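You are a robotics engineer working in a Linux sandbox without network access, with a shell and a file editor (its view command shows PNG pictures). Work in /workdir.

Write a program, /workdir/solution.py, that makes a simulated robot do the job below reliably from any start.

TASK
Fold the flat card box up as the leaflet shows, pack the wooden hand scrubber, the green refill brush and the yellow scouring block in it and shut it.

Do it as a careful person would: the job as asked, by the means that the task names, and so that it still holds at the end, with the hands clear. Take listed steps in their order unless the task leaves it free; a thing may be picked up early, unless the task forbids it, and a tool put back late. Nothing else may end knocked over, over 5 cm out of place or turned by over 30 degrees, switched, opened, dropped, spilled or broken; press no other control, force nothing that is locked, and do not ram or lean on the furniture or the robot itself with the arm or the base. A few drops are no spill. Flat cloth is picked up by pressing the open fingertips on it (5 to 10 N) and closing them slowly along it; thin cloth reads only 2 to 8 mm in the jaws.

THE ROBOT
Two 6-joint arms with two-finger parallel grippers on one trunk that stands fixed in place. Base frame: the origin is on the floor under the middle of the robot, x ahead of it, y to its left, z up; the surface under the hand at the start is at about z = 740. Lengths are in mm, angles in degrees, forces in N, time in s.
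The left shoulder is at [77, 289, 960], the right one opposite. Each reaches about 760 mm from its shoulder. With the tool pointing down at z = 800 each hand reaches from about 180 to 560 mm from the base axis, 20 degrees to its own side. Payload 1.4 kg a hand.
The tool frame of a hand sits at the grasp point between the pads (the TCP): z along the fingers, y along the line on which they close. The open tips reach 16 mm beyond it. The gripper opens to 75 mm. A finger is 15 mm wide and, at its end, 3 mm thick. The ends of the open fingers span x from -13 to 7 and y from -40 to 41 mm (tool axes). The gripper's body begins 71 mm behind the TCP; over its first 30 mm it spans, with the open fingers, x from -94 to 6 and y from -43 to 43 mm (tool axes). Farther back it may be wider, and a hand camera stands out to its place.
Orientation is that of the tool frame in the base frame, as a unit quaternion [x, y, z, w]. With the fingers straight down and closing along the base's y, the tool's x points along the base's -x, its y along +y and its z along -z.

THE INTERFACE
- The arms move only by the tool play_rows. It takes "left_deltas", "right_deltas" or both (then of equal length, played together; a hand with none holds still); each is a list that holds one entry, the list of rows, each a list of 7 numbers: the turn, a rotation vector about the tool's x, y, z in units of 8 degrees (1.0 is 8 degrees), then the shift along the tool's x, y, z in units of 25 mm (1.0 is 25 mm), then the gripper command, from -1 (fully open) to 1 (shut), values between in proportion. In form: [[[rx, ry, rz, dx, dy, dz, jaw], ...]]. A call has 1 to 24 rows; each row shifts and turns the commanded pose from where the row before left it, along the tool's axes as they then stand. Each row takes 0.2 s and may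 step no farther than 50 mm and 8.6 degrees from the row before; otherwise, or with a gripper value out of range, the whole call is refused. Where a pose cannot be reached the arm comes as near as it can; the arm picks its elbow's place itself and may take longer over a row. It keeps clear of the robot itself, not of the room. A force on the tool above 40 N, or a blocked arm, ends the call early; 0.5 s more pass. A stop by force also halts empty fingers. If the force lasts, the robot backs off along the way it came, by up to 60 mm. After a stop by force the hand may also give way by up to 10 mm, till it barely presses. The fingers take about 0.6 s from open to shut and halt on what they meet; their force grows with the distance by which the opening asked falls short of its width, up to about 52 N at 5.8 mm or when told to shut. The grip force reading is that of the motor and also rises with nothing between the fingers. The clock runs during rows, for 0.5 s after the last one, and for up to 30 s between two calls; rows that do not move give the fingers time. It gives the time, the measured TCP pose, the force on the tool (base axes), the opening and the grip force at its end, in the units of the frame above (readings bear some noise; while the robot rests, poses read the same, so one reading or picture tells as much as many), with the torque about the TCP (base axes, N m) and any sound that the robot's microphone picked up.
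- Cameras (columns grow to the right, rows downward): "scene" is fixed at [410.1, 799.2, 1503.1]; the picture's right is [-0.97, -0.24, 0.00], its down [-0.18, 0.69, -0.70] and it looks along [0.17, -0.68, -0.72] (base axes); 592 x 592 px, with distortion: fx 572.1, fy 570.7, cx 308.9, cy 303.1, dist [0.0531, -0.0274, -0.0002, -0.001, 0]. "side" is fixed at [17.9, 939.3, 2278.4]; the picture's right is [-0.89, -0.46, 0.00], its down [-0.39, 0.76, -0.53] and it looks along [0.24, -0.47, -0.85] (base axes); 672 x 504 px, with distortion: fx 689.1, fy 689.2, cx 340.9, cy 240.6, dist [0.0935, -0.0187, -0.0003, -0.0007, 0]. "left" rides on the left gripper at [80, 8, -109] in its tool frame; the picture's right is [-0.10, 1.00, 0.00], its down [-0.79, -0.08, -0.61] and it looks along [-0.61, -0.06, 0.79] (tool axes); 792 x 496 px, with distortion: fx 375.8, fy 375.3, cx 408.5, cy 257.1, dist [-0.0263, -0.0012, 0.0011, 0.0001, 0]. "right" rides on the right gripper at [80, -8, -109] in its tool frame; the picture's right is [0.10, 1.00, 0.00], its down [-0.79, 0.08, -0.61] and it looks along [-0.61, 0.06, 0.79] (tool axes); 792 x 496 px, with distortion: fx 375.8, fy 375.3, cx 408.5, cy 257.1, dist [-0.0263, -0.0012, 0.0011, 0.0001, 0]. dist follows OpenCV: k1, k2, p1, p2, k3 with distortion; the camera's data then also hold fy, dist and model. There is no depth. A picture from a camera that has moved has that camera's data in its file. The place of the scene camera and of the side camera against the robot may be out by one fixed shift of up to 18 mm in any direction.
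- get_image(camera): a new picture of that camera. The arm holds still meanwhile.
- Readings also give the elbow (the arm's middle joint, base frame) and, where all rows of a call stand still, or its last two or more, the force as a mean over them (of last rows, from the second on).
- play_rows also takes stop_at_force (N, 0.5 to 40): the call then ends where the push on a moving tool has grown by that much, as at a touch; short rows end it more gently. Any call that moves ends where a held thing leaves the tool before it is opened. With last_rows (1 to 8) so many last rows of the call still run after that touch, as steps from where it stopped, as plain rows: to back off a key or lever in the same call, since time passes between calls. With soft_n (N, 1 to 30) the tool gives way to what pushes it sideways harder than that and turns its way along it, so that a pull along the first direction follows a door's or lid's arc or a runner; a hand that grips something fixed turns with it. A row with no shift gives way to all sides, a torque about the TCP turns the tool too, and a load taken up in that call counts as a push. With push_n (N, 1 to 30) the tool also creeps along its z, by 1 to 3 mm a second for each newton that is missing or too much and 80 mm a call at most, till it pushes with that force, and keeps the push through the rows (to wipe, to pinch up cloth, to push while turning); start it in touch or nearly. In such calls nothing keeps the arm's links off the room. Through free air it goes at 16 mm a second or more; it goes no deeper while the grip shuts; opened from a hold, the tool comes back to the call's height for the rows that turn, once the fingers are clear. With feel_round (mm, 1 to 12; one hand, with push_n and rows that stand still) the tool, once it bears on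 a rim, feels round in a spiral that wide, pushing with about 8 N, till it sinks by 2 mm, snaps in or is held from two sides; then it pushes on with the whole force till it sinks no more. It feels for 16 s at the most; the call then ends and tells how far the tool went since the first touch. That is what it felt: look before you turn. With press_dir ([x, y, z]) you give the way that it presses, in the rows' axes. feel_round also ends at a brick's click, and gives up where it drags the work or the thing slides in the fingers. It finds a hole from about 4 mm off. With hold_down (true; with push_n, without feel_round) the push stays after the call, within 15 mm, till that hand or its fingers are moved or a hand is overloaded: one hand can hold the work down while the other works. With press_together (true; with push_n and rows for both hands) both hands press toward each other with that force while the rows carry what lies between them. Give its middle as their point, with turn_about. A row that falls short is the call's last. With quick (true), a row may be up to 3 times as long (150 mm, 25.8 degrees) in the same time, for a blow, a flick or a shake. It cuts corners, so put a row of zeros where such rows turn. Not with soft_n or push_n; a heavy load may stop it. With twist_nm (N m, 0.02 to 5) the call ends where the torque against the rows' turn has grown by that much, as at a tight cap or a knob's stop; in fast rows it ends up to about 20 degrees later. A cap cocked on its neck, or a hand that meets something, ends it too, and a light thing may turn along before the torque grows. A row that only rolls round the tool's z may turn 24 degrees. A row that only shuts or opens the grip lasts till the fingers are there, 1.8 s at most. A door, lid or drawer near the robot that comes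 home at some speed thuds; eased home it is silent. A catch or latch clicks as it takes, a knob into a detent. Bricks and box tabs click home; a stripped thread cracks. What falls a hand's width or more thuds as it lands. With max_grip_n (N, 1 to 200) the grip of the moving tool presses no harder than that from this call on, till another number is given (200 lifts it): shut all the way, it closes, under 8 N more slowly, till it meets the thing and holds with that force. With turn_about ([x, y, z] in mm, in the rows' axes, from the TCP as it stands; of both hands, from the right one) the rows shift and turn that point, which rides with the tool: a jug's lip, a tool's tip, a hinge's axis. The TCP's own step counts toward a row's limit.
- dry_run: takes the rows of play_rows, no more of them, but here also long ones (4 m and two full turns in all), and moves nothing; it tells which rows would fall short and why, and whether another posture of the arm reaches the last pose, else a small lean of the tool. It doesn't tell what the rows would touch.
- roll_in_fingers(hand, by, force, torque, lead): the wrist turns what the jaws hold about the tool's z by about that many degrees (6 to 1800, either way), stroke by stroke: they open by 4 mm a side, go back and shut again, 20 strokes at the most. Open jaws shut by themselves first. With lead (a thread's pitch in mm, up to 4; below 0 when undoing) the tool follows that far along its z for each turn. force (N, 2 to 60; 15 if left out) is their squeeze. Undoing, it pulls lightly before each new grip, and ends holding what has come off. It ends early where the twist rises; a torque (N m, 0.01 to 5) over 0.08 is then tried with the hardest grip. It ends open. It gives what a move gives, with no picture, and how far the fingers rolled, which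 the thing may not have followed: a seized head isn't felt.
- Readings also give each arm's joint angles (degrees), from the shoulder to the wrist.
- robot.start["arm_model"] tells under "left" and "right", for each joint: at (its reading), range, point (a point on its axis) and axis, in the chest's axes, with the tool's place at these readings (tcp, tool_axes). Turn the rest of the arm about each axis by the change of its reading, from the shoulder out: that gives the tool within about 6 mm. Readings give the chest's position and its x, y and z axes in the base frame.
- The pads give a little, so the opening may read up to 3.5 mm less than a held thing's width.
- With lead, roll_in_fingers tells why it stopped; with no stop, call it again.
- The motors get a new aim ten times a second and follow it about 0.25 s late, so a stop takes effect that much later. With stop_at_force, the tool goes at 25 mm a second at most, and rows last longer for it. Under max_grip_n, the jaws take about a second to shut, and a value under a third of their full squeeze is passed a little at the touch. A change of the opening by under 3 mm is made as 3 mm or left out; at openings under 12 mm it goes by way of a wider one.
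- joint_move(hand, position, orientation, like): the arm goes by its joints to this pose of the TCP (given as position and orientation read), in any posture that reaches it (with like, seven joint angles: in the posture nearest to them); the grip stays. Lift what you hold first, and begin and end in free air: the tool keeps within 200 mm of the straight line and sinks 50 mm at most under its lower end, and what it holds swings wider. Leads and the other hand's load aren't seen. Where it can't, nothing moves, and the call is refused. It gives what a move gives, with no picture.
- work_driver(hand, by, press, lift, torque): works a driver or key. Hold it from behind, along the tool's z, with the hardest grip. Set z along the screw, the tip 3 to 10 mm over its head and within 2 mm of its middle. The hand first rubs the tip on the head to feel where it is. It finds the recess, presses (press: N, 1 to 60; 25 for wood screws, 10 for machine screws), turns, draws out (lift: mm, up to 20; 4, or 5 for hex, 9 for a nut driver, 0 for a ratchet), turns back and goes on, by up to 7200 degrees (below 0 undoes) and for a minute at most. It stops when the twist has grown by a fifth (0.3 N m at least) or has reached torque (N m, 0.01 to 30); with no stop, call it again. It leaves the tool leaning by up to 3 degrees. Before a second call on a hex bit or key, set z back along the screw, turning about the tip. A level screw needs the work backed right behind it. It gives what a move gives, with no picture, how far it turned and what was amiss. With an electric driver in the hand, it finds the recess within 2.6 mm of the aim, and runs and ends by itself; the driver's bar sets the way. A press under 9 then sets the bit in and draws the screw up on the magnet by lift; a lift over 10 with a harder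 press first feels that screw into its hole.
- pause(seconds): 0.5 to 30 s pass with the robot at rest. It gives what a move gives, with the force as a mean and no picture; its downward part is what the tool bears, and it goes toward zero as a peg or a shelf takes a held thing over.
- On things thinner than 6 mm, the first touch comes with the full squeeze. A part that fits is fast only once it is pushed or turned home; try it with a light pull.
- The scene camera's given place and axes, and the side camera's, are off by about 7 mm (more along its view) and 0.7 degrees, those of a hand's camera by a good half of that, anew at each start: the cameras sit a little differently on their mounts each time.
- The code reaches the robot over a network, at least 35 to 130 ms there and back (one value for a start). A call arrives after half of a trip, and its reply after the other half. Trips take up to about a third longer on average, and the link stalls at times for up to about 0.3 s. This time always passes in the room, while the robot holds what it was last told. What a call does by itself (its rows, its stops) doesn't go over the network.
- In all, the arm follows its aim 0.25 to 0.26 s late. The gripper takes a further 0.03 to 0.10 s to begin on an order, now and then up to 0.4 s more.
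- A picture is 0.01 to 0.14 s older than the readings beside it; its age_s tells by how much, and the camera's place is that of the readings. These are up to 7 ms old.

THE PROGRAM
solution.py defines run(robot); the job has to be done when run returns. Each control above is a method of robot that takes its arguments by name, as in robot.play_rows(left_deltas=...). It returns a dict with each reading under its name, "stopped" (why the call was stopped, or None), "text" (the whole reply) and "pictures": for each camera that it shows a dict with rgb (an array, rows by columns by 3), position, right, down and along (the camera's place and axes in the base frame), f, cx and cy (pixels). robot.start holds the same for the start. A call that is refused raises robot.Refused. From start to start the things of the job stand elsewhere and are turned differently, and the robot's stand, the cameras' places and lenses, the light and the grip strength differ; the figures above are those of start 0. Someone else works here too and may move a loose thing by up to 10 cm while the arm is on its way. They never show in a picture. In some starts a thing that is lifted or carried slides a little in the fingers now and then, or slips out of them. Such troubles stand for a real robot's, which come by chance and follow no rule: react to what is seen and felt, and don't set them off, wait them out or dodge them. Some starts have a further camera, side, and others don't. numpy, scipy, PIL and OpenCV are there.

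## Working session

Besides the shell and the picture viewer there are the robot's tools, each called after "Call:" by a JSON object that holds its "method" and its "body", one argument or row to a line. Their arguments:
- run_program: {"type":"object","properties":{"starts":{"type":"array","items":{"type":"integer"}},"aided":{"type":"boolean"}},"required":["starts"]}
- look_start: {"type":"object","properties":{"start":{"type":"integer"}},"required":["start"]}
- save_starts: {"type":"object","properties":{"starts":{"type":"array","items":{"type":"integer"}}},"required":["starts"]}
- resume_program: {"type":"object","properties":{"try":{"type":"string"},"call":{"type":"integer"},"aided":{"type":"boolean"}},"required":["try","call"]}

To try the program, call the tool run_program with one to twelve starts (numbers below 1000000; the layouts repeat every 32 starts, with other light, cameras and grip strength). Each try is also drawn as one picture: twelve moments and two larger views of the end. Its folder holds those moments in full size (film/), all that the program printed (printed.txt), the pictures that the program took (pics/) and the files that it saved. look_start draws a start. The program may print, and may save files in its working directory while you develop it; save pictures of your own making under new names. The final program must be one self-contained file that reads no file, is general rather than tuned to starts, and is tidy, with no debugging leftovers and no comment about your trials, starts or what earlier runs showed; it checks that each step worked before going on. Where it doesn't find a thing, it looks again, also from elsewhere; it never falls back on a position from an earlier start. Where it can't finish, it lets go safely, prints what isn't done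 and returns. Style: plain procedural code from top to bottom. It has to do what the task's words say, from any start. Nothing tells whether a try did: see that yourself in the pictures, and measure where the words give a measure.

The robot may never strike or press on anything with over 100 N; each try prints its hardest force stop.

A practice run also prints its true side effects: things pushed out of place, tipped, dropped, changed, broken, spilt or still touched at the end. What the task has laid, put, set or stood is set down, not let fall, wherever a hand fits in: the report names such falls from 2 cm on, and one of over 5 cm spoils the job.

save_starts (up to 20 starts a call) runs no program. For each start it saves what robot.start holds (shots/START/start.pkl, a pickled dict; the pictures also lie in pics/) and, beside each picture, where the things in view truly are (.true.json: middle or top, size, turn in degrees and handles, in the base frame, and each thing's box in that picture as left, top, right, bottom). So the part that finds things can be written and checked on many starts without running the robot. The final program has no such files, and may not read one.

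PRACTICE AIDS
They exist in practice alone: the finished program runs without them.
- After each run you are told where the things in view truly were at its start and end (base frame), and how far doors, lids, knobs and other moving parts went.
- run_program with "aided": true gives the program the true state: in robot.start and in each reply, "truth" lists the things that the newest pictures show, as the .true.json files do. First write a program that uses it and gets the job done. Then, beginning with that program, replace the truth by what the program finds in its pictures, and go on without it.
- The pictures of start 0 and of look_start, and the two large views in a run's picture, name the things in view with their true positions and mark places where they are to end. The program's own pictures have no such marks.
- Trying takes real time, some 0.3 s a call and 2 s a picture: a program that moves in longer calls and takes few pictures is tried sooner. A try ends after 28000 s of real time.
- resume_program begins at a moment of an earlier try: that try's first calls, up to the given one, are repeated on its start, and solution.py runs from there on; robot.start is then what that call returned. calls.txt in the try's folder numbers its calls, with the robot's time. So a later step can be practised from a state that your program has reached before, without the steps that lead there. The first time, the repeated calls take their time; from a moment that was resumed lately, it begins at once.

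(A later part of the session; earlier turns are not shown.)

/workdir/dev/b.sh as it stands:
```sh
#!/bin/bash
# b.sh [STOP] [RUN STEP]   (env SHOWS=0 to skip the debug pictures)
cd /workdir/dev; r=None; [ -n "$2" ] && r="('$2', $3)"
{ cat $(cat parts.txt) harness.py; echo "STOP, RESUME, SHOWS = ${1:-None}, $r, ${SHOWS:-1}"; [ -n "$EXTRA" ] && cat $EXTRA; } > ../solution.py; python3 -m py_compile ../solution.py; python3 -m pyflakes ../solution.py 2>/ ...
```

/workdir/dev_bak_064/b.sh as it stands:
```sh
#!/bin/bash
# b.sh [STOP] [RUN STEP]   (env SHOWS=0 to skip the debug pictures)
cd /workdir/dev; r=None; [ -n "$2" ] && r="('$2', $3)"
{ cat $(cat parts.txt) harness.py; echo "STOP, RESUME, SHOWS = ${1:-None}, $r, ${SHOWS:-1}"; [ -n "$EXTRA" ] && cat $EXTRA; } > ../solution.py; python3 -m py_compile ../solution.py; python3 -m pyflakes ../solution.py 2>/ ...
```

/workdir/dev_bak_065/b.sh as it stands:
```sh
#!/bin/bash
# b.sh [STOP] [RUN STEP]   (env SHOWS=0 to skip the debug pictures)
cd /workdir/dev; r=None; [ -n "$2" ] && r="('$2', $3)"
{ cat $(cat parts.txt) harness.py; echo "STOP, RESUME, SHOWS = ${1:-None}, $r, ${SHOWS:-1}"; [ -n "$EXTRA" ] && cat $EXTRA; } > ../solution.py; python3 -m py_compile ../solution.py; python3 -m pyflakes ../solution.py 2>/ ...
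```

```bash
cd /workdir/dev; cat mock2.py; cat allmock.sh; cat harness.py; wc -l $(cat parts.txt); wc -c $(cat parts.txt)
```

```text
# mock2.py RUN STEP : kinematic dry test of the steps after a checkpoint, every stroke assumed to work
import sys,os,time
sys.path.insert(0,'/workdir/dev')
from mock import Mock
os.makedirs('/tmp/mock',exist_ok=True); os.chdir('/tmp/mock')
g={}; exec(open(os.environ.get('SOL','/workdir/solution.py')).read(),g); S=g['S']
g['RESUME']=(sys.argv[1],int(sys.argv[2])); g['SHOWS']=0; g['STOP']=None
g['show']=lambda *a,**k:None; g['checkpoint']=lambda n:print('CHECK',n,'cpu %.0f'%time.process_time(),'rows',m.rows)
dbg=g['debug']; g['debug']=lambda *a,**k:None if k else dbg(*a)
m=Mock(int(sys.argv[1].split('start')[1])%32,g)
held=[0]
pr=m.play_rows
def play(**k):
    r=pr(**k)
    for h in g['HANDS']:
        if h+'_deltas' in k: r[h+'_finger_gap']=max(r[h+'_finger_gap'],held[0])
    return r
m.play_rows=play
def wrap(name,gap=0,after=None):
    f=g[name]
    def w(*a,**k):
        held[0]=gap(*a) if callable(gap) else gap
        try: r=f(*a,**k)
        finally: held[0]=0
        if after: after(*a)
        return r
    g[name]=w
def look():
    S['loose'].update(n for names,_ in S['unsure'] for n in names); S['unsure']=[]
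    for h in g['HANDS']: g['park'](h)
g['look']=look
g['approach']=lambda h,T,d,gap:g['travel'](h,g['joints'](h,g['stand_off'](h,T,d)),gap)
g['find_item']=lambda *a:[]; g['spot_item']=lambda v,n,w=0:(.9,S[n]); g['take_view']=lambda h:None
wrap('lead',2); wrap('pack',lambda name,*a:g['ITEMS'][name][1])
wrap('fold_side',0,lambda name,*a:S['box'].update({name:88}))
wrap('fold_ear',0,lambda name,*a:S['box'].update({name:89,g['PANELS'][name][0]:74}))
wrap('seat_tabs',9,lambda *a:(S['box'].update(g['SEATED']),S.update(seated=True)))
g['run'](m)
#!/bin/bash
# allmock.sh [layouts] : kinematic dry runs from the synthetic checkpoints
mkdir -p /tmp/mk; cp /workdir/solution.py /tmp/mk/solution.py
echo ${@:-$(seq 0 31)} | tr ' ' '\n' | xargs -P 2 -I{} sh -c 'OPENBLAS_NUM_THREADS=1 SOL=/tmp/mk/solution.py nice -n 15 python3 /workdir/dev/mock2.py syn_start{} 0 > /tmp/mk/{}.txt 2>&1'

import os, pickle, time, builtins
np.set_printoptions(suppress=True, linewidth=200, precision=1)
ROLL_SHOWS = (1, 5, 7, 9)
MOCK = os.getcwd() == '/tmp/mock'; T0 = time.time(); TRUTH = {}; COUNT = [0]
def debug(*a, **k):
    if MOCK: return builtins.print(*a, **k)
    with open('log.txt', 'a') as f: builtins.print(*a, **k, file=f)
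def print(*a): debug('PRINT', *a)
def debug_reply():
    r = S['reply']
    if r.get('heard') or r['stopped'] or 'out of reach' in r['text']:
        debug('  ODD', r.get('heard'), r['stopped'], [l[:150] for l in r['text'].split('\n') if 'out of reach' in l])
        if 'thud' in str(r.get('heard')) or r['stopped'] and 'held thing' not in r['stopped']:
            import traceback
            debug('     ', [f.name for f in traceback.extract_stack()[-7:-2]], *[(np.delete(r[h + '_joint angles'], 2), r[h + '_wrist_force']) for h in HANDS])
def take_picture(camera):
    g = S['robot'].get_image(camera=camera); listen(g)
    if TRUTH.get('t') != S['reply']['t']: TRUTH.clear()
    TRUTH.update({t['name']: t for t in g.get('truth', [])}, t=S['reply']['t'])
    return g['pictures'][camera]
def saved(): return {k: v for k, v in S.items() if k not in ('robot', 'reply')}
def checkpoint(name):
    r = S['robot'].pause(seconds=.5); read(r)
def debug_resume(robot):
    import glob, re
    runs = [d for d in glob.glob('/workdir/runs/%s*' % RESUME[0]) if MOCK and d.endswith(RESUME[0]) or not MOCK and os.path.exists(d + '/log.txt') and any(abs(float(t) - robot.start['t']) < .3 for t in re.findall('CHECKPOINT %d (\\S+)' % RESUME[1], open(d + '/log.txt').read()))]
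    S.update(pickle.load(open('%s/ck_%d.pkl' % (runs[0], RESUME[1]), 'rb'))); S['robot'] = robot; S.setdefault('attempt', 0); S.setdefault('vacant', []); S.setdefault('fallen', {}); S.setdefault('doubted', 0); S.setdefault('packed', RESUME[1] > 8)
    if MOCK: robot.mock_sync(S)
    read(robot.start)
    return RESUME[1]
SHORT = {'left side':'LS','right side':'RS','left front ear':'LF','right front ear':'RF','left back ear':'LB','right back ear':'RB','front wall':'FW','wall top':'WT','inner wall':'IW','back wall':'BW','lid':'LID','lid flap':'FL','left lid wing':'LW','right lid wing':'RW'}
def true_box(T, box):
    now = {n: T['flat card box ' + n]['now'] for n in SHORT if 'flat card box ' + n in T}
    seen = {n: T[k]['centre'] for n in PANELS for k in ['flat card box' + (' ' + n) * (n != 'base')] if k in T}
    if len(seen) < 3: return None, now
    K = PLACE + ('tip',) * bool(box['tip']); x0 = np.array([box[k] for k in K], float)
    def f(x):
        Ps = panel_poses({**box, **now, **dict(zip(K, x))})
        return np.concatenate([apply(Ps[n], [*(np.min(PANELS[n][3], 0) + np.max(PANELS[n][3], 0)) / 2, 1.5]) - c for n, c in seen.items()] + [(x - x0) * .01])
    return dict(zip(K, least_squares(f, x0, loss='soft_l1').x)), now
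def debug_box(tag, box, angles=True):
    p, now = true_box(TRUTH, box)
    o = '  #%d %s at %.0f %.0f %.0f' % (COUNT[0], tag, *[box[k] for k in PLACE])
    if p: o += ' err %s' % np.array([box[k] - p[k] for k in p])
    if angles: o += ' ' + ' '.join('%s=%.0f' % (SHORT[n], box[n]) + ('(%.0f)' % now[n] if n in now and abs(now[n] - box[n]) > 2.5 else '') for n in SHORT if abs(box[n]) > .5 or abs(now.get(n, 0)) > 2.5)
    debug(o)
def debug_tight(h, clear, wanted):
    if (clear - wanted).min() < -8: debug('TRAVEL tight', h, clear[::2].round())
_start_up = start_up
def start_up(robot):
    n = debug_resume(robot) if RESUME else _start_up(robot) or checkpoint('0') or 0
    STEPS[:] = [(name, lambda step=step, i=i: (step(), checkpoint(str(i + 1)))) for i, (name, step) in enumerate(STEPS)][n:STOP]
def debug_views(views, worked):
    COUNT[0] += 1
    if MOCK: return
    V = [dict({k: x for k, x in v.items() if k not in ('rgb', 'light', 'warm', 'tone', 'open')}, png=cv2.imencode('.png', v['rgb'])[1]) for v in views]
    pickle.dump(dict(S={k: v for k, v in saved().items() if k != 'clutter'}, views=V, worked=worked, truth=dict(TRUTH)), open('v%03d.pkl' % COUNT[0], 'wb'))
def show(tag, h=None, tip=TIP, cam=None):
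    o = '    ' + tag
    if cam and SHOWS and not MOCK:
        pic = take_picture(cam); COUNT[0] += 1
        cv2.imwrite('s%03d_%s.png' % (COUNT[0], tag.split()[0]), pic['rgb'][..., ::-1])
        p, now = true_box(TRUTH, S['box'])
        if p: o += ' err %s' % np.array([S['box'][k] - p[k] for k in p])
        o += ' ' + ' '.join('%s=%.0f' % (SHORT[n], v) for n, v in now.items() if abs(v - S['box'][n]) > 2.5)
        if h and tag[0] == 'k' and 'inner wall' in now and not S['seated']:
            X = apply(inv(plane('inner wall', state(now))) @ true_pose(h), [TIP + [0, s * opening(h) / 2, 0] for s in (1, -1)])
            o += ' r,off %s' % X[X[:, 2].argmin() if opening(h) < 3 else np.abs(X[:, 2]).argmin(), ::2]
    if h: o += ' tip %s F %s' % (apply(inv(blank_pose()) @ true_pose(h), tip).round(1), (blank_pose()[:3, :3].T @ np.array(S['reply'][h + '_wrist_force'])).round(0))
    debug(o)
   197 a_geom.py
   171 b_move.py
   282 c_model.py
   210 g_see.py
   172 h_start.py
   122 i_items.py
    63 j_look.py
   637 d_fold.py
   210 e_pack.py
    92 f_shut.py
   126 k_main.py
  2282 total
  5617 a_geom.py
  7864 b_move.py
 12453 c_model.py
 11360 g_see.py
  9590 h_start.py
  6272 i_items.py
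  3216 j_look.py
 29396 d_fold.py
  8805 e_pack.py
  4910 f_shut.py
  5394 k_main.py
104877 total
```

```bash
cd /workdir/dev; cat e_pack.py k_main.py
```

```text
# ---------------------------------------------------------------- packing

CARRIED = shift(85 * UP)  # high enough for a thing that has slid down in the fingers to clear the walls


def in_box(lies):
    return (np.abs(apply(inv(blank_pose()), lies[:3, 3])[:2]) < (90, 68)).all()


def in_the_way(name):
    """Whether a thing in the box lies where a wing or the flap comes down."""
    X = apply(inv(blank_pose()) @ S[name], prism(*ITEMS[name][:2], 0, 20))
    return np.abs(X[:, 0]).max() > 83 or X[:, 1].min() < -50


def things_distance(points, but):
    """From the outlines of the other things."""
    least = 1e3
    for name, (length, width, *_) in ITEMS.items():
        if name != but:
            radius = width / 2 * (length == width)
            X = np.abs(apply(inv(S[name]), points)[..., :2]) - [length / 2 - radius, width / 2 - radius]
            least = np.minimum(least, norm(np.maximum(X, 0)) - radius)
    return least


def wide_gap(name, lies):
    return ITEMS[name][1] + (16 if in_box(lies) else 26)


def item_poses(name, lies, P):
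    """The grasp, down on what the thing lies on, there and where it is to go, and the thing's pose there. The
    parameters: the tool's lean along the thing and across it, its roll at either place, which for a thing that is
    not round is one of two, and how far toward an end it grips."""
    length, width, place, yaw = ITEMS[name]
    rolls = P[..., 2:4] if length == width else 180. * (np.abs(P[..., 2:4]) > 90)
    height = np.abs(P[..., 0]) / 11 + wide_gap(name, lies) / 2 * np.abs(sind(P[..., 1]))
    grasp = shift(vec(P[..., 4] * (length - width), 0, height)) @ ry(P[..., 0]) @ rx(P[..., 1]) @ DOWN @ shift(-TIP)
    packed = blank_pose() @ shift([*place, CARD]) @ rz(yaw + rolls[..., 1])
    return lies @ rz(rolls[..., 0]) @ grasp, packed @ grasp, packed


def plan_item(h, name, lies):
    gap = wide_gap(name, lies)

    def poses(P):
        take, put, _ = item_poses(name, lies, P)
        return np.concatenate([take, shift(35 * UP) @ take, CARRIED @ put, put], -3)

    def cost(P):
        take = item_poses(name, lies, P)[0]
        tips, elbow = apply(take, TIP + np.outer([-1, 1], [0, gap / 2 + 2, 0])), joints(h, take)[:, 2]
        return (((P / [80, 15, 1e4, 1e4, 1])**2).sum(1) + np.maximum(7 - things_distance(tips, name).min(1), 0) / 4
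                + np.maximum(42 - elbow, 0) / 14)

    P, value = plan_stroke(h, poses, [gap, gap, ITEMS[name][1], ITEMS[name][1] + 12], None, (-45, -12, -180, -180, -.55),
                           (45, 12, 180, 180, .55), cost, ['tray'])
    return value, h, P


def shove_poses(name, goal, P):
    """The shut fingertips behind a thing, and where they have pushed it to the goal. The parameters: leans and roll."""
    lies = S[name]
    way = (goal - lies[:3, 3]) / norm(goal - lies[:3, 3])
    half = (prism(*ITEMS[name][:2], 0, 20) @ lies[:3, :3].T @ way).max()
    behind = half + 12 + np.maximum(P[..., :2] @ way[:2], 0)[..., None] / 4
    points = np.concatenate([lies[:3, 3] - behind * way, goal - (behind - 10) * way], -2)
    return shift(points + 10 * UP) @ leaning(P) @ shift(-TIP)


def plan_shove(h, name, goal):
    P, value = plan_stroke(h, lambda P: shove_poses(name, goal, P), 0, None, (-55, -55, -180), (55, 55, 180),
                           lambda P: (norm(P[:, :2]) / 90)**2, ['tray'])
    return value, h, P


def shove(name, goal, h, P):
    start, end = shove_poses(name, goal, P[None])
    park(OTHER[h])
    travel(h, joints(h, stand_off(h, shift(25 * UP) @ start, 25)), 0)
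    go(h, shift(25 * UP) @ start, exact=True)
    go(h, start, exact=True)
    go(h, end, step=6)
    show('shoved', h, TIP, h)
    go(h, shift(35 * UP) @ between(end, start, .1))


def touch_down(h, T):
    """Lowers the hand till it bears on something. Gives its height over this pose."""
    go(h, shift(26 * UP) @ T, step=12, exact=True)
    go(h, shift(-7 * UP) @ T, step=4)
    height = (true_pose(h) - T)[2, 3]
    show('down %.1f gap %.1f' % (height, opening(h)), h)
    unload(h)
    return height


def check_grip(h, name):
    if opening(h) < 12:
        S['fallen'][name] = True
        S[name] = shift(apply(true_pose(h), TIP) * [1, 1, 0] + TABLE * UP)
        raise Setback(f'the {name} has slipped from the fingers')


def release(h, T):
    set_gap(h, opening(h) + 14)
    go(h, shift(70 * UP) @ T)


def take_hold(name, h, P):
    """Looks at the thing once more from close by and grips it low down. A grazing view tells little of how far off
    it lies. Later attempts are less particular."""
    length, width, *_ = ITEMS[name]
    particular = S['attempt'] % 4 < 2
    travel(h, joints(h, stand_off(h, item_poses(name, S[name], P)[0], 65)), 75)
    view = take_view(h)
    share, lies = spot_item(view, name, 25)
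    debug('  glance at', name, round(share, 2), share and (lies - S[name])[:2, 3], share and turn_of(lies @ inv(S[name]))[2])
    turned = 0
    if share > .55:
        turned = wrap(2 * turn_of(lies @ inv(S[name]))[2]) / 2 * (length != width)
        moved, ray = (lies - S[name])[:3, 3], (lies - view['pose'])[:3, 3]
        level = ray * [1, 1, 0] / norm(ray[:2])
        moved -= np.interp(-ray[2] / norm(ray), [.5, .75], [.8, 0]) * (moved @ level) * level
        debug('  grazing %.2f' % (-ray[2] / norm(ray)), moved)
        S[name] = shift(moved) @ S[name] @ rz(turned)
    if abs(turned) > 15 or share <= .55 and S['attempt'] % 4 < 3:
        raise Setback(f'the {name} is no longer where it was')
    take = item_poses(name, S[name], P)[0]
    if margin(joints(h, take)) < -2:
        raise Setback(f'the {name} is out of reach')
    set_gap(h, wide_gap(name, S[name]))
    if touch_down(h, take) > 11 and particular:
        raise Setback(f'a finger came down on the {name}')
    send(h, [S[h]['command']] * 10, [0], max_grip_n=25)
    show('grip %.1f' % opening(h), h)
    if abs(opening(h) - width) > (4.5 if particular else 14):
        raise Setback(f'the {name} is not between the fingers')


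def pack(name, h, P):
    """Takes a thing to its place in the box; if that is not ready for it, it goes back where it lay."""
    park(OTHER[h])
    take_hold(name, h, P)
    lies = S[name]
    take, put, _ = item_poses(name, lies, P)
    try:
        go(h, shift(30 * UP) @ take, step=10)
        check_grip(h, name)
        if not in_box(lies):
            travel(h, joints(h, CARRIED @ between(take, put, .3)))
            check_grip(h, name)
            approach(h, CARRIED @ put, 0, None)
            check_grip(h, name)
        _, put, S[name] = item_poses(name, lies, P)
        height = touch_down(h, put)
        check_grip(h, name)
        if height > 26:
            go(h, CARRIED @ put)
            raise Setback(f'the {name} could not be set down')
    except Setback:
        check_grip(h, name)
        travel(h, joints(h, shift(35 * UP) @ take))
        touch_down(h, take)
        release(h, take)
        S[name] = lies
        raise
    release(h, put)
    if name in S['fallen']:
        S['fallen'][name] = False
    S['vacant'] += [lies[:3, 3]] * (not in_box(lies))
    share, seen = spot_item(take_view(h), name, 25)
    show('packed %.2f %s' % (share, share and (seen - S[name])[:2, 3]), h, TIP)
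    if share < .45 or norm((seen - S[name])[:2, 3]) > 11:
        raise Setback(f'the {name} is not to be seen at its place')


def best_grasp(name, lies):
    return max((plan_item(h, name, lies) for h in HANDS), key=first)


def pack_next(name):
    """Works on a thing and tells whether it is packed. One that has fallen into the box, or is in the lid's way,
    is put right if the fingers get at it. One that no hand can take as it lies is first shoved to where another lay."""
    try:
        find_item(name)
    except Setback as setback:
        if not in_box(S[name]):
            raise
        print(f'{setback}; it was last over the box')
        return True
    value, h, P = best_grasp(name, S[name])
    debug('== pack', name, h, P, round(value, 2))
    if in_box(S[name]) and not ((S['fallen'].get(name) or in_the_way(name)) and value > GOOD and S['attempt'] < 4):
        return True
    ways = [goal - S[name][:3, 3] for goal in S['vacant'] if value < GOOD + .25 * min(S['attempt'], 2)]
    for way in sorted((way for way in ways if 30 < norm(way) < 220), key=norm):
        if best_grasp(name, shift(way) @ S[name])[0] > max(value + .3, -1.2):
            shoving, *how = max((plan_shove(h, name, S[name][:3, 3] + way) for h in HANDS), key=first)
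            debug('  shove', how, round(shoving, 2))
            if shoving > POOR:
                shove(name, S[name][:3, 3] + way, *how)
                S[name] = shift(way) @ S[name]
                return False
    if value < POOR:
        raise Setback(f'no hand can take the {name} into the box')
    pack(name, h, P)
    return True


# ---------------------------------------------------------------- the job

def withdraw():
    """Takes the load off both hands, frees the fingers and backs them off."""
    for h in sorted(HANDS, key=lambda h: 'holds' in S[h]):
        S[h].pop('holds', None)
        try:
            unload(h)
            if opening(h) > 1:
                set_gap(h, min(opening(h) + 20, 75))
            if apply(true_pose(h), TIP)[2] < TABLE + 110 or clearance(h, S[h]['q'], opening(h)) < 30:
                back_off(h, 70)
        except Setback as setback:
            print(setback)


def recover(setback, chance=0):
    """Gets the hands clear after a setback and finds the box again."""
    print(setback)
    withdraw()
    try:
        look(chance)
    except Setback as another:
        if chance == 3:
            raise
        recover(another, chance + 1)


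def work(names, plan, act, goal, homes, done):
    """Works on these creases till done(name, tries) holds for each, looking after every stroke. Where the arms
    can't do any of them as the box lies, or keep failing there, it is moved toward a home; a crease that springs back
    is bent farther."""
    tries, attempts, goals = dict.fromkeys(names, 0), dict.fromkeys(names, 0), dict.fromkeys(names, goal)

    def choose():
        plans = []
        for name in left:
            plans += [(*plan(h, name, goals[name]), name) for h in HANDS]
            if max(plans, key=first)[0] > GOOD:
                break
        return max(plans, key=first)

    for _ in range(2 * len(names) + 8):
        left = sorted((name for name in names if not done(name, tries[name])), key=attempts.get)
        if not left:
            return
        name, S['attempt'] = left[0], attempts[left[0]]
        try:
            value, *how, name = choose()
            stuck = attempts[name] in (3, 6)
            if value < GOOD or stuck:
                debug('  in place', name, round(value, 2))
                relocate(homes, lambda: choose()[0], None if stuck else value)
                value, *how, name = choose()
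            if value < POOR:
                raise Setback(f'the {name} is out of reach')
            debug('==', name, goals[name], *[a for a in how if np.size(a) < 9], round(value, 2))
            S['attempt'] = attempts[name]
            act(name, goals[name], *how)
            tries[name] += 1
            S['doubted'] = 0
            look()
            if goal > 100 and S['box'][name] > 60:
                goals[name] = min(goals[name] + 6, 171)
        except Setback as setback:
            recover(setback)
        attempts[name] += 1
    if not all(done(name, tries[name]) for name in left):
        raise Setback(f'the {" and the ".join(left)} could not be folded')


def reaches(angle, leeway=4):
    """The test that a crease has got so far; one that springs back each time is let off a little."""
    return lambda name, tries: S['box'][name] > angle - leeway * min(max(tries - 1, 0), 3)


def pack_all():
    """Takes the things in turn, the handiest first. After a setback the box is looked for, and brought back if it has
    been moved."""
    attempts = dict.fromkeys(ITEMS, 0)
    for _ in range(20):
        name = min(attempts, key=lambda name: attempts[name] - 3 * in_box(S[name]) + 1.5 * (best_grasp(name, S[name])[0] < GOOD))
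        S['attempt'] = attempts[name]
        attempts[name] += 1
        try:
            if pack_next(name):
                del attempts[name]
        except Setback as setback:
            recover(setback)
            if max(plan_shut(h)[0] for h in HANDS) < GOOD:
                work(['lid'], plan_shut, lambda *_: None, 0, LID_HOME, lambda _, tries: tries)
        if not attempts:
            S['packed'] = True
            return
    raise Setback(f'the {" and the ".join(attempts)} could not be packed')


EAR_HOME, FRONT_HOME, TIP_HOME = [(405, 100, -95)], [(380, 100, 0)], [(390, 110, -35)]  # where both arms work best
WING_HOME, LID_HOME = [(290, 110, -100), (530, 220, 90)], [(390, 110, -8)]
STEPS = [
    ('folding the sides up', lambda: work(SIDES, plan_side, fold_side, 151, EAR_HOME, reaches(78))),
    ('folding the ears in', lambda: work(EARS, plan_ear, fold_ear, 160, EAR_HOME, reaches(72))),
    ('setting the sides upright', lambda: work(SIDES, plan_upright, set_upright, 93, EAR_HOME, lambda name, tries: tries or S['box'][name] > 83)),
    ('rolling the front wall', lambda: work(['front wall'], plan_front, fold_front, 0, FRONT_HOME, lambda *_: S['seated'])),
    ('folding the back wall', lambda: work(['back wall'], plan_tipping, tip_tray, 0, TIP_HOME, lambda *_: S['box']['tip'] > 20)),
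    ('folding the wings in', lambda: work(WINGS, plan_side, fold_side, 167, WING_HOME, reaches(88, 1))),
    ('laying the tray down', lambda: work(['base'], plan_lowering, lower_tray, 0, LID_HOME, lambda *_: not S['box']['tip'])),
    ('folding the flap in', lambda: work(['lid flap'], plan_flap, fold_flap, 0, LID_HOME, creased)),
    ('packing', pack_all),
    ('shutting the lid', lambda: work(['lid'], plan_shut, shut_lid, 0, LID_HOME, is_shut))]


def run(robot):
    done = 0
    try:
        start_up(robot)
        for _, step in STEPS:
            step()
            done += 1
    except Setback as setback:
        print(f'{setback}. Not done:', ', '.join(name for name, _ in STEPS[done:]))
        withdraw()
    for h in HANDS:
        park(h)
```

```bash
cd /workdir/dev; sed -i "s/g\['take_view'\]=lambda h:None/g['take_view']=lambda h:dict(pose=g['true_pose'](h)@S[h]['mount'])/" mock2.py; SHOWS=0 ./b.sh; time ./allmock.sh 0 5 17 23 9 14; for n in 0 5 17 23 9 14; do echo "-- $n"; grep -E "PRINT|Error|Traceback|CHECK 10|== pack" /tmp/mk/$n.txt; done
```

```text
-- 0
== pack yellow scouring block right [ -11.1   -0.4 -176.4  -38.6    0. ] -0.02
== pack green refill brush right [-22.8  -0.3 -41.3  47.7   0. ] -0.08
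== pack wooden hand scrubber left [-29.7   0.1 -73.4 -56.9  -0.1] -0.14
CHECK 10 cpu 47 rows 4615
-- 5
== pack yellow scouring block right [-13.6  -0.3 -39.9  47.3  -0. ] -0.03
== pack green refill brush right [-23.4  -0.5 132.1  48.9  -0. ] -0.09
== pack wooden hand scrubber right [-35.2  -1.1 -43.1  -1.   -0.1] -0.2
CHECK 10 cpu 74 rows 4574
-- 17
== pack yellow scouring block left [ -2.3  -0.3 163.3 164.5  -0. ] -0.0
== pack green refill brush left [-19.1  -0.1  49.9  54.8  -0. ] -0.06
== pack wooden hand scrubber left [-39.2   5.7 148.1  11.1  -0.6] -1.43
== pack wooden hand scrubber left [-22.2   0.4 170.3 -26.5  -0. ] -0.08
CHECK 10 cpu 159 rows 5382
-- 23
== pack yellow scouring block right [-11.6   0.6 -62.9  54.4  -0. ] -0.02
== pack green refill brush right [-22.6   0.4 168.1  53.7   0. ] -0.08
== pack wooden hand scrubber right [ -39.3    6.7 -143.8  -55.1    0. ] -1.3
== pack wooden hand scrubber right [ -15.1    0.6 -119.4   24.3   -0.1] -0.04
CHECK 10 cpu 46 rows 4527
-- 9
== pack yellow scouring block left [ -3.1  -0.  176.4 125.5  -0. ] -0.0
== pack green refill brush left [-12.7  -0.6  34.3  43.2   0. ] -0.03
== pack wooden hand scrubber right [ -16.1   -0.1 -160.8   36.7   -0. ] -0.04
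CHECK 10 cpu 79 rows 4577
-- 14
== pack green refill brush right [-22.8  -0.3 -41.3  47.7   0. ] -0.08
== pack wooden hand scrubber right [-15.4   1.  -61.1  53.4  -0. ] -0.04
== pack yellow scouring block right [  -9.9   -9.4 -127.6  -42.    -0.1] -1.57
== pack yellow scouring block right [-11.5   0.2 112.3   5.8   0. ] -0.02
CHECK 10 cpu 53 rows 4639
real	4m14.941s
user	7m34.205s
sys	0m4.684s
```

```bash
cd /workdir/dev; cat b_move.py f_shut.py j_look.py
```

```text
# ---------------------------------------------------------------- moving

def read_pose(h):
    T = shift(S['reply'][h + '_position'])
    T[:3, :3] = Rotation.from_quat(S['reply'][h + '_orientation']).as_matrix()
    return T


def listen(reply):
    S['clicks'] += str(reply.get('heard')).count('click')


def read(reply):
    """Takes in a reply; the pose reading refines the rounded joint angles."""
    S['reply'] = reply
    listen(reply)
    for h in HANDS:
        q = np.delete(reply[h + '_joint angles'], 2)
        T, T0 = read_pose(h), fk(h, q)
        miss = np.r_[(T - T0)[:3, 3], np.radians(turn_of(T @ inv(T0)))]
        weight = np.repeat([10, 1000], 3)
        A = np.vstack([np.radians(jacobian(h, q, np.zeros(3))) * weight[:, None], np.eye(6) * 30])
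        S[h]['q'] = q + np.linalg.lstsq(A, np.r_[miss * weight, np.zeros(6)], rcond=None)[0]


def relax(h):
    """Commands the pose in which the arm stands, as after a stop its last command is unknown. An elbow that has
    gone past straight is bent back."""
    hand, reply = S[h], S['reply']
    hand['command'], hand['load'] = hand['q'].copy() if hand['q'][2] > 14 else ik(h, read_pose(h)), np.zeros(6)
    try:
        read(S['robot'].joint_move(hand=h, position=list(reply[h + '_position']),
                                   orientation=list(reply[h + '_orientation']), like=list(np.insert(hand['command'], 2, 0))))
    except S['robot'].Refused:
        debug('REFUSED')
        read(S['robot'].pause(seconds=.5))


def send(h, commands, gaps=None, retries=3, **options):
    """Plays joint commands, one a row (more where the step is long), with the openings in mm. A stop ends the
    push of both arms, so it is taken up again: by this arm only if that was not what held it up."""
    hand, rows, path = S[h], [], [S[h]['command']]
    for i, q in enumerate(commands):
        q = np.clip(q, LIMITS[:, 0] + [1, 1, -6, 1, 1, 1], LIMITS[:, 1] - 1)
        step = inv(fk(h, path[-1])) @ fk(h, q)
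        n = int(max(norm(step[:3, 3]) / 42, norm(turn_of(step)) / 7.5)) + 1
        path += list(np.linspace(path[-1], q, n + 1)[1:])
        if gaps is not None:
            hand['gap'] = float(gaps[min(i, len(gaps) - 1)])
        T = fk(h, path[-n - 1:])
        for step in inv(T[:-1]) @ T[1:]:
            rows.append(np.r_[turn_of(step) / 8, step[:3, 3] / 25, 1 - hand['gap'] / 37.5].tolist())
    for i in range(0, len(rows), 24):
        hand['command'] = path[min(i + 24, len(rows))]
        read(S['robot'].play_rows(**{h + '_deltas': [rows[i:i + 24]]}, **options))
        debug_reply()
        stopped, text = S['reply']['stopped'] or '', S['reply']['text']
        if stopped or 'out of reach' in text:
            harmless = 'held thing' in stopped or OTHER[h] + ' hand' in stopped if stopped else 'from this posture' in text
            before = [(arm, S[arm]['command'], S[arm]['load']) for arm in (OTHER[h], h)]
            for arm, _, _ in before:
                relax(arm)
            for arm, wanted, load in before:
                share = .8 if arm + ' hand): the force' in stopped else 1
                if retries and (harmless or arm != h):
                    send(arm, [wanted - (1 - share) * load] * 2, retries=retries - 1)
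                    S[arm]['load'] = share * load
            if not (harmless and retries):
                raise Setback(f'the {h} arm was held up')


def load_for(h, q, force, point=TIP):
    """The joints' deflection with which a point of the tool pushes with this force."""
    return (np.asarray(force, float)[..., None] * jacobian(h, q, point)[..., :3, :]).sum(-2) / STIFFNESS


def follow(h, path, gaps=None, load=0., tail=2):
    """Runs through joint positions, with the lag of friction and of a load added in advance."""
    hand, commands = S[h], []
    if not hand['load'].any() and np.abs(hand['command'] - hand['q']).max() > 5:
        debug('  RESYNC', h, hand['command'] - hand['q'])
        relax(h)
    last = hand['q'] - FLEX * hand['load']
    drag = np.clip((hand['command'] - hand['q'] - hand['load']) / FRICTION, -1, 1)
    loads = np.broadcast_to(load, np.shape(path))
    for q, load in zip(path, loads):
        drag = np.clip(drag + (q - last) / .15 + (load - hand['load']) / FRICTION, -1, 1)
        commands.append(q + FRICTION * drag + (1 + FLEX) * load)
        last, hand['load'] = q, load
    send(h, commands + commands[-1:] * tail, gaps)


def settle(h, q):
    """Takes out what is left of the lag, in free air."""
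    hand = S[h]
    for _ in range(4):
        if norm(apply(fk(h, q), TIP) - apply(fk(h, hand['q']), TIP)) < 1.2:
            break
        miss, lag = q - hand['q'], hand['command'] - hand['q']
        command = np.where(lag * np.sign(miss) > .75 * FRICTION, hand['command'] + .9 * miss,
                           q + .85 * FRICTION * np.sign(miss))
        send(h, [np.where(np.abs(miss) < .08, hand['command'], command)] * 2)


def line(h, T, step=15):
    A = true_pose(h)
    swing = np.abs(joints(h, T) - joints(h, A))
    n = int(max(norm((T - A)[:3, 3]) / step, norm(turn_of(inv(A) @ T)) / 6, *swing[:4] / 3)) + 1
    return joints(h, between(A, T, np.arange(1, n + 1) / n))


def go(h, T, step=15, gap=None, force=(0, 0, 0), point=TIP, exact=False):
    """Moves along a straight line; a force builds up on the way, an earlier one fades."""
    path = line(h, T, step)
    load = np.linspace(S[h]['load'], load_for(h, path[-1], force, point), len(path) + 1)[1:]
    follow(h, path, None if gap is None else [gap], load)
    if exact:
        settle(h, path[-1])


def slack(h, q):
    """The force at the fingertips that each joint's friction stands for."""
    return np.linalg.pinv(np.swapaxes(jacobian(h, q, TIP), -1, -2))[..., :3, :] * STIFFNESS * FRICTION


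def split_load(h, q, load, point):
    """A load as a force at this point of the tool, and what that leaves over."""
    force = np.linalg.lstsq(load_for(h, q, np.eye(3), point).T, load, rcond=None)[0]
    return force, np.clip(load - load_for(h, q, force, point), -2, 2)


def lag(h, q, point):
    """How far a point of the tool is from where these joint angles would put it."""
    miss = apply(fk(h, q), point) - apply(fk(h, S[h]['q'] - FLEX * S[h]['load']), point)
    if norm(miss) > 30:
        raise Setback(f'the {h} hand is far off its path')
    return miss


def push(h, poses, ways, force, gaps=None, most=12., point=TIP, beside=(0, 0, 0)):
    """Moves through poses while pushing along these ways, and with a set force beside that. Gives the force that the
    lag at the end calls for."""
    path = joints(h, poses)
    loads, steady = load_for(h, path, ways, point), load_for(h, path, beside, point)
    follow(h, path, gaps, force * loads + steady, tail=1)
    give = ways[-1] @ jacobian(h, path[-1], point)[:3] @ np.radians(loads[-1])
    force = np.clip(force + .8 * lag(h, path[-1], point) @ ways[-1] / give, 0, most)
    follow(h, path[-1:], None, force * loads[-1] + steady[-1], tail=1)
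    return force


def servo(h, poses, gaps=None, most=12., down=99., gain=.8, point=TIP):
    """Moves through poses against a load, which is learnt from the lag and kept under most (N), downward
    under down."""
    path = joints(h, poses)
    force, rest = split_load(h, S[h]['q'], S[h]['load'], point)
    follow(h, path, gaps, load_for(h, path, force, point) + rest, tail=1)
    lag(h, path[-1], point)
    force, rest = split_load(h, path[-1], (1 + gain * FLEX) * S[h]['load'] + gain * (path[-1] - S[h]['q']), point)
    force[2] = max(force[2], -down)
    follow(h, path[-1:], None, load_for(h, path[-1], force * min(1, most / (norm(force) + 1e-6)), point) + rest, tail=1)
    debug(' [%.0fN %.1f]' % (norm(force), opening(h)), end='')


def set_gap(h, gap, grip=200):
    send(h, [S[h]['command']] * 5, [gap], max_grip_n=grip)


def opening(h):
    return S['reply'][h + '_finger_gap']


# ---------------------------------------------------------------- shutting the lid

ASTRIDE = 56  # opening with one fingertip on the lid and one behind the back wall
SHUTTING = [{'back wall': 90, 'lid': 45}, {'lid': 62}, {'lid flap': 80}, {'lid': 64, 'lid flap': 106}, {'lid': 76},
            {'lid': 90, 'lid flap': 90}]


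def astride_poses(P, k):
    """The parameters: lean along the crease, which finger, place along the crease."""
    box = stages(SHUTTING, k)
    tilt = np.degrees(np.arccos(np.clip((1 + 50 * sind(box['lid'])) / (ASTRIDE + 1.2), 0, 1)))
    tilt = np.where(np.asarray(k) < 2, np.interp(k, [0, 2], [np.clip(115 - lid_slope(), 55, 75), 38]), tilt)
    return pusher('lid', face('lid', box, 50, P[..., 2], .5), tilt, P[..., 0], P[..., 1], -ASTRIDE / 2 - 1.2)


def tuck_poses(P, k):
    """The fingertips go well into the flap's place, as the back wall gives way. The parameters: lean along the crease,
    which way round the hand is, place along the crease, tilt."""
    points = face('lid flap', stages(SHUTTING, k), 28, P[..., 2], np.interp(k, [2, 4, 5], [1, -4, -1.5]))
    return pusher('lid', points, P[..., 3], P[..., 0], P[..., 1], 0)


def plan_shut(h, *_):
    """This hand lowers the lid; the other one backs the front wall and then tucks the flap in."""
    k, late = np.array([0, 1, 2, 5.]), np.array([2, 3, 4, 5.])
    P, value = plan_stroke(h, lambda P: astride_poses(P, k), ASTRIDE, stages(SHUTTING, k), (-20, -1, -15), (20, 1, 15),
                           lambda P: (P[:, 0] / 40)**2 + (P[:, 2] / 60)**2)
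    if value < POOR:
        return value, h
    work = swept_balls(h, astride_poses(P, k), ASTRIDE, -8 * outward('lid') - 5 * UP)
    Q, tuck = plan_stroke(OTHER[h], lambda Q: tuck_poses(Q, late), 0, stages(SHUTTING, late), (-30, -1, -15, -50),
                          (30, 1, 15, -20), lambda Q: (((Q - [0, 0, 0, -30]) / 60)**2).sum(1), other=work)
    spot, held = plan_hold(OTHER[h], work, stages(SHUTTING, [0, 1, 1.5, 2]), (-10, -86), (10, -86), (0, -86), height=0)
    return value + tuck + held / 2, h, P, Q, spot


def press_lid(h, P, finger, ks, force, most):
    for k in ks:
        force = push(h, astride_poses(P, k), plane('lid', stages(SHUTTING, k))[:, :3, 2], force, most=most, point=finger)
        debug(' [k%.1f %.1fN]' % (k[-1], force), end='')
    show('lid', h, finger, OTHER[h])
    if force > .6 * most:
        raise Setback('the lid does not go down')


def tuck_flap(h, P, Q, finger):
    """The other hand bends the flap in and takes the lid down with it, while this one backs the box. A flap that
    lands on the front wall is pushed farther in."""
    g, out, start = OTHER[h], outward('lid'), tuck_poses(Q, 2)
    travel(g, joints(g, stand_off(g, start, 50)), 0)
    go(g, backed(start, 5), exact=True)
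    force, deeper, (backing, _) = 0, 1.5 * (S['attempt'] % 3), split_load(h, S[h]['q'], S[h]['load'], finger)
    for k in np.linspace(2, 5, 37)[1:].reshape(-1, 3):
        slid = shift(out * (out @ (apply(true_pose(h), finger) - apply(astride_poses(P, k[0]), finger)) + deeper))
        ways = -plane('lid', stages(SHUTTING, k))[:, :3, 0]
        before, force = force, push(g, slid @ tuck_poses(Q, k), ways, force, most=11)
        deeper += 3 * (k[-1] > 4 and (true_pose(g) - tuck_poses(Q, k[-1]))[2, 3] > 5.5)
        path = joints(h, astride_poses(P, k))
        backing = backing - (force - before) * (ways[-1] @ out) * out
        follow(h, path, load=load_for(h, path, backing, finger), tail=1)
        give = np.radians(jacobian(h, path[-1], finger)[:3] @ load_for(h, path[-1], np.eye(3), finger).T)
        backing = backing + .5 * np.linalg.solve(give, lag(h, path[-1], finger))
        show('k%.2f %.1fN back %s' % (k[-1], force, blank_pose()[:3, :3].T @ backing), g, TIP, g if k[-1] in (3, 4, 5) else None)


def shut_lid(_, __, h, P, Q, spot):
    if S['box']['lid flap'] < 24:
        return work(['lid flap'], plan_flap, fold_flap, 0, LID_HOME, creased)
    g, out = OTHER[h], outward('lid')
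    finger = TIP - [0, (ASTRIDE / 2 + 1.2) * np.sign(P[1]), 0]
    hold(g, spot, force=14)
    behind = shift(-15 * plane('lid')[:3, 2])
    approach(h, behind @ astride_poses(P, 0), 40, ASTRIDE)
    S['unsure'] = LID_UNSURE
    go(h, behind @ astride_poses(P, 0), exact=True)
    go(h, astride_poses(P, 0), step=5)
    press_lid(h, P, finger, np.linspace(0, 2, 25)[1:].reshape(-1, 4), 1, 9)
    let_go(g)
    tuck_flap(h, P, Q, finger)
    S['box'].update({'back wall': 89, 'lid': 91, 'lid flap': 88})
    path = joints(h, astride_poses(P, np.array([5.1, 5.2])))
    follow(h, path, load=load_for(h, path, -5 * UP - 2 * out, finger))
    go(g, shift(10 * UP - 10 * out) @ true_pose(g), step=4)
    go(g, shift(70 * UP) @ true_pose(g))
    press_lid(h, P, finger, np.linspace(5.2, 6, 9)[1:].reshape(-1, 2), 5, 12)
    back_off(h, 50)


def is_shut(*_):
    return S['box']['back wall'] > 75 and lid_slope() > 160


# ---------------------------------------------------------------- keeping track of the box

ANGLES = np.arange(0, 113, 4)
LOOKS = [(-10, 30, 0, 340), (-30, 15, 50, 400), (10, 40, -50, 400)]


def track(views, box, unsure):
    """Fits the box to the views; the creases just worked are searched over their whole range. Gives the state and
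    the share of its silhouette that was found."""
    place = dict(x=12, y=12, yaw=5)
    box = fit_box(views, box, place, reaches=(20, 14, 10, 7))[0]
    for names, angles in unsure:
        box = scan_angles(views, box, names, angles)
    loose = {name: 5 for name in sorted(S['loose']) if box[name] != 0}
    box, _, _, found = fit_box(views, box, {**place, **loose}, reaches=(10, 7, 5, 4, 4))
    if box['tip']:
        box['tip'] = box['back wall'] = (box['tip'] + box['back wall']) / 2
    return box, sum(f.sum() for f in found) / (sum(len(f) for f in found) + 1)


def look(begin=0):
    """Finds the box anew with both hands' cameras, from other places if need be. A lid may have sprung open."""
    S['loose'].update(name for names, _ in S['unsure'] for name in names)
    guesses = [S['box']] + [state(SPRUNG)] * int(S['box']['lid'] > 45)
    shown = [(box, S['loose'] | {'base'}) for box in guesses]
    shown += [(with_angles(S['box'], names, angle), names) for names, angles in S['unsure'] for angle in angles[[0, -1]]]
    points = np.vstack([apply(T, RIM[name]) for box, names in shown for name, T in panel_poses(box).items() if name in names])
    every = [([name], ANGLES) for name in PANELS if name in S['loose']]
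    for wanted in np.roll(LOOKS, -begin, 0):
        left = viewpoint('left', points, wanted)
        right = viewpoint('right', points, wanted, arm_balls('left', left, 75))
        travel('right', right, 0)
        travel('left', left, 0)
        views = [take_view(h) for h in HANDS]
        debug_views(views, True)
        fits = [track(views, guess, S['unsure']) for guess in guesses]
        if max(fits, key=second)[1] < .75:
            fits += [track(views, locate_box(views, guess, 125, 40), S['unsure']) for guess in guesses]
        box, share = max(fits, key=second)
        if share < .55:
            box, share = max((box, share), track(views, box, S['unsure'] + every), key=second)
        debug_box('look %.2f' % share, box)
        if share > .55:
            S.update(box=box, unsure=[])
            return
    raise Setback('the box is not to be seen as it should be')


def approach(h, T, distance, gap):
    """Goes to within this distance of a pose and makes sure from there that the box is where it was. A poor view is
    not heeded again where a proper look has since found the box unmoved."""
    travel(h, joints(h, stand_off(h, T, distance)), gap)
    view, place = take_view(h), blank_pose()[:3, 3]
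    box, _, _, (found,) = fit_box([view], S['box'], dict(x=4, y=4, yaw=2))
    debug_views([view], None)
    debug_box('glance %s %d/%d' % (h, found.sum(), len(found)), box, False)
    if (len(found) <= 25 or found.mean() > .3) and norm(blank_pose(box)[:3, 3] - place) < 12:
        S['box'] = box
    elif norm(place - S['doubted']) > 6:
        S['doubted'] = place
        raise Setback('the box has moved')
```

```bash
cd /workdir/dev; SHOWS=0 ./b.sh; tail -1 ../solution.py; cp -r /workdir/dev /workdir/dev_bak_067
```

```text
STOP, RESUME, SHOWS = None, None, 0
```

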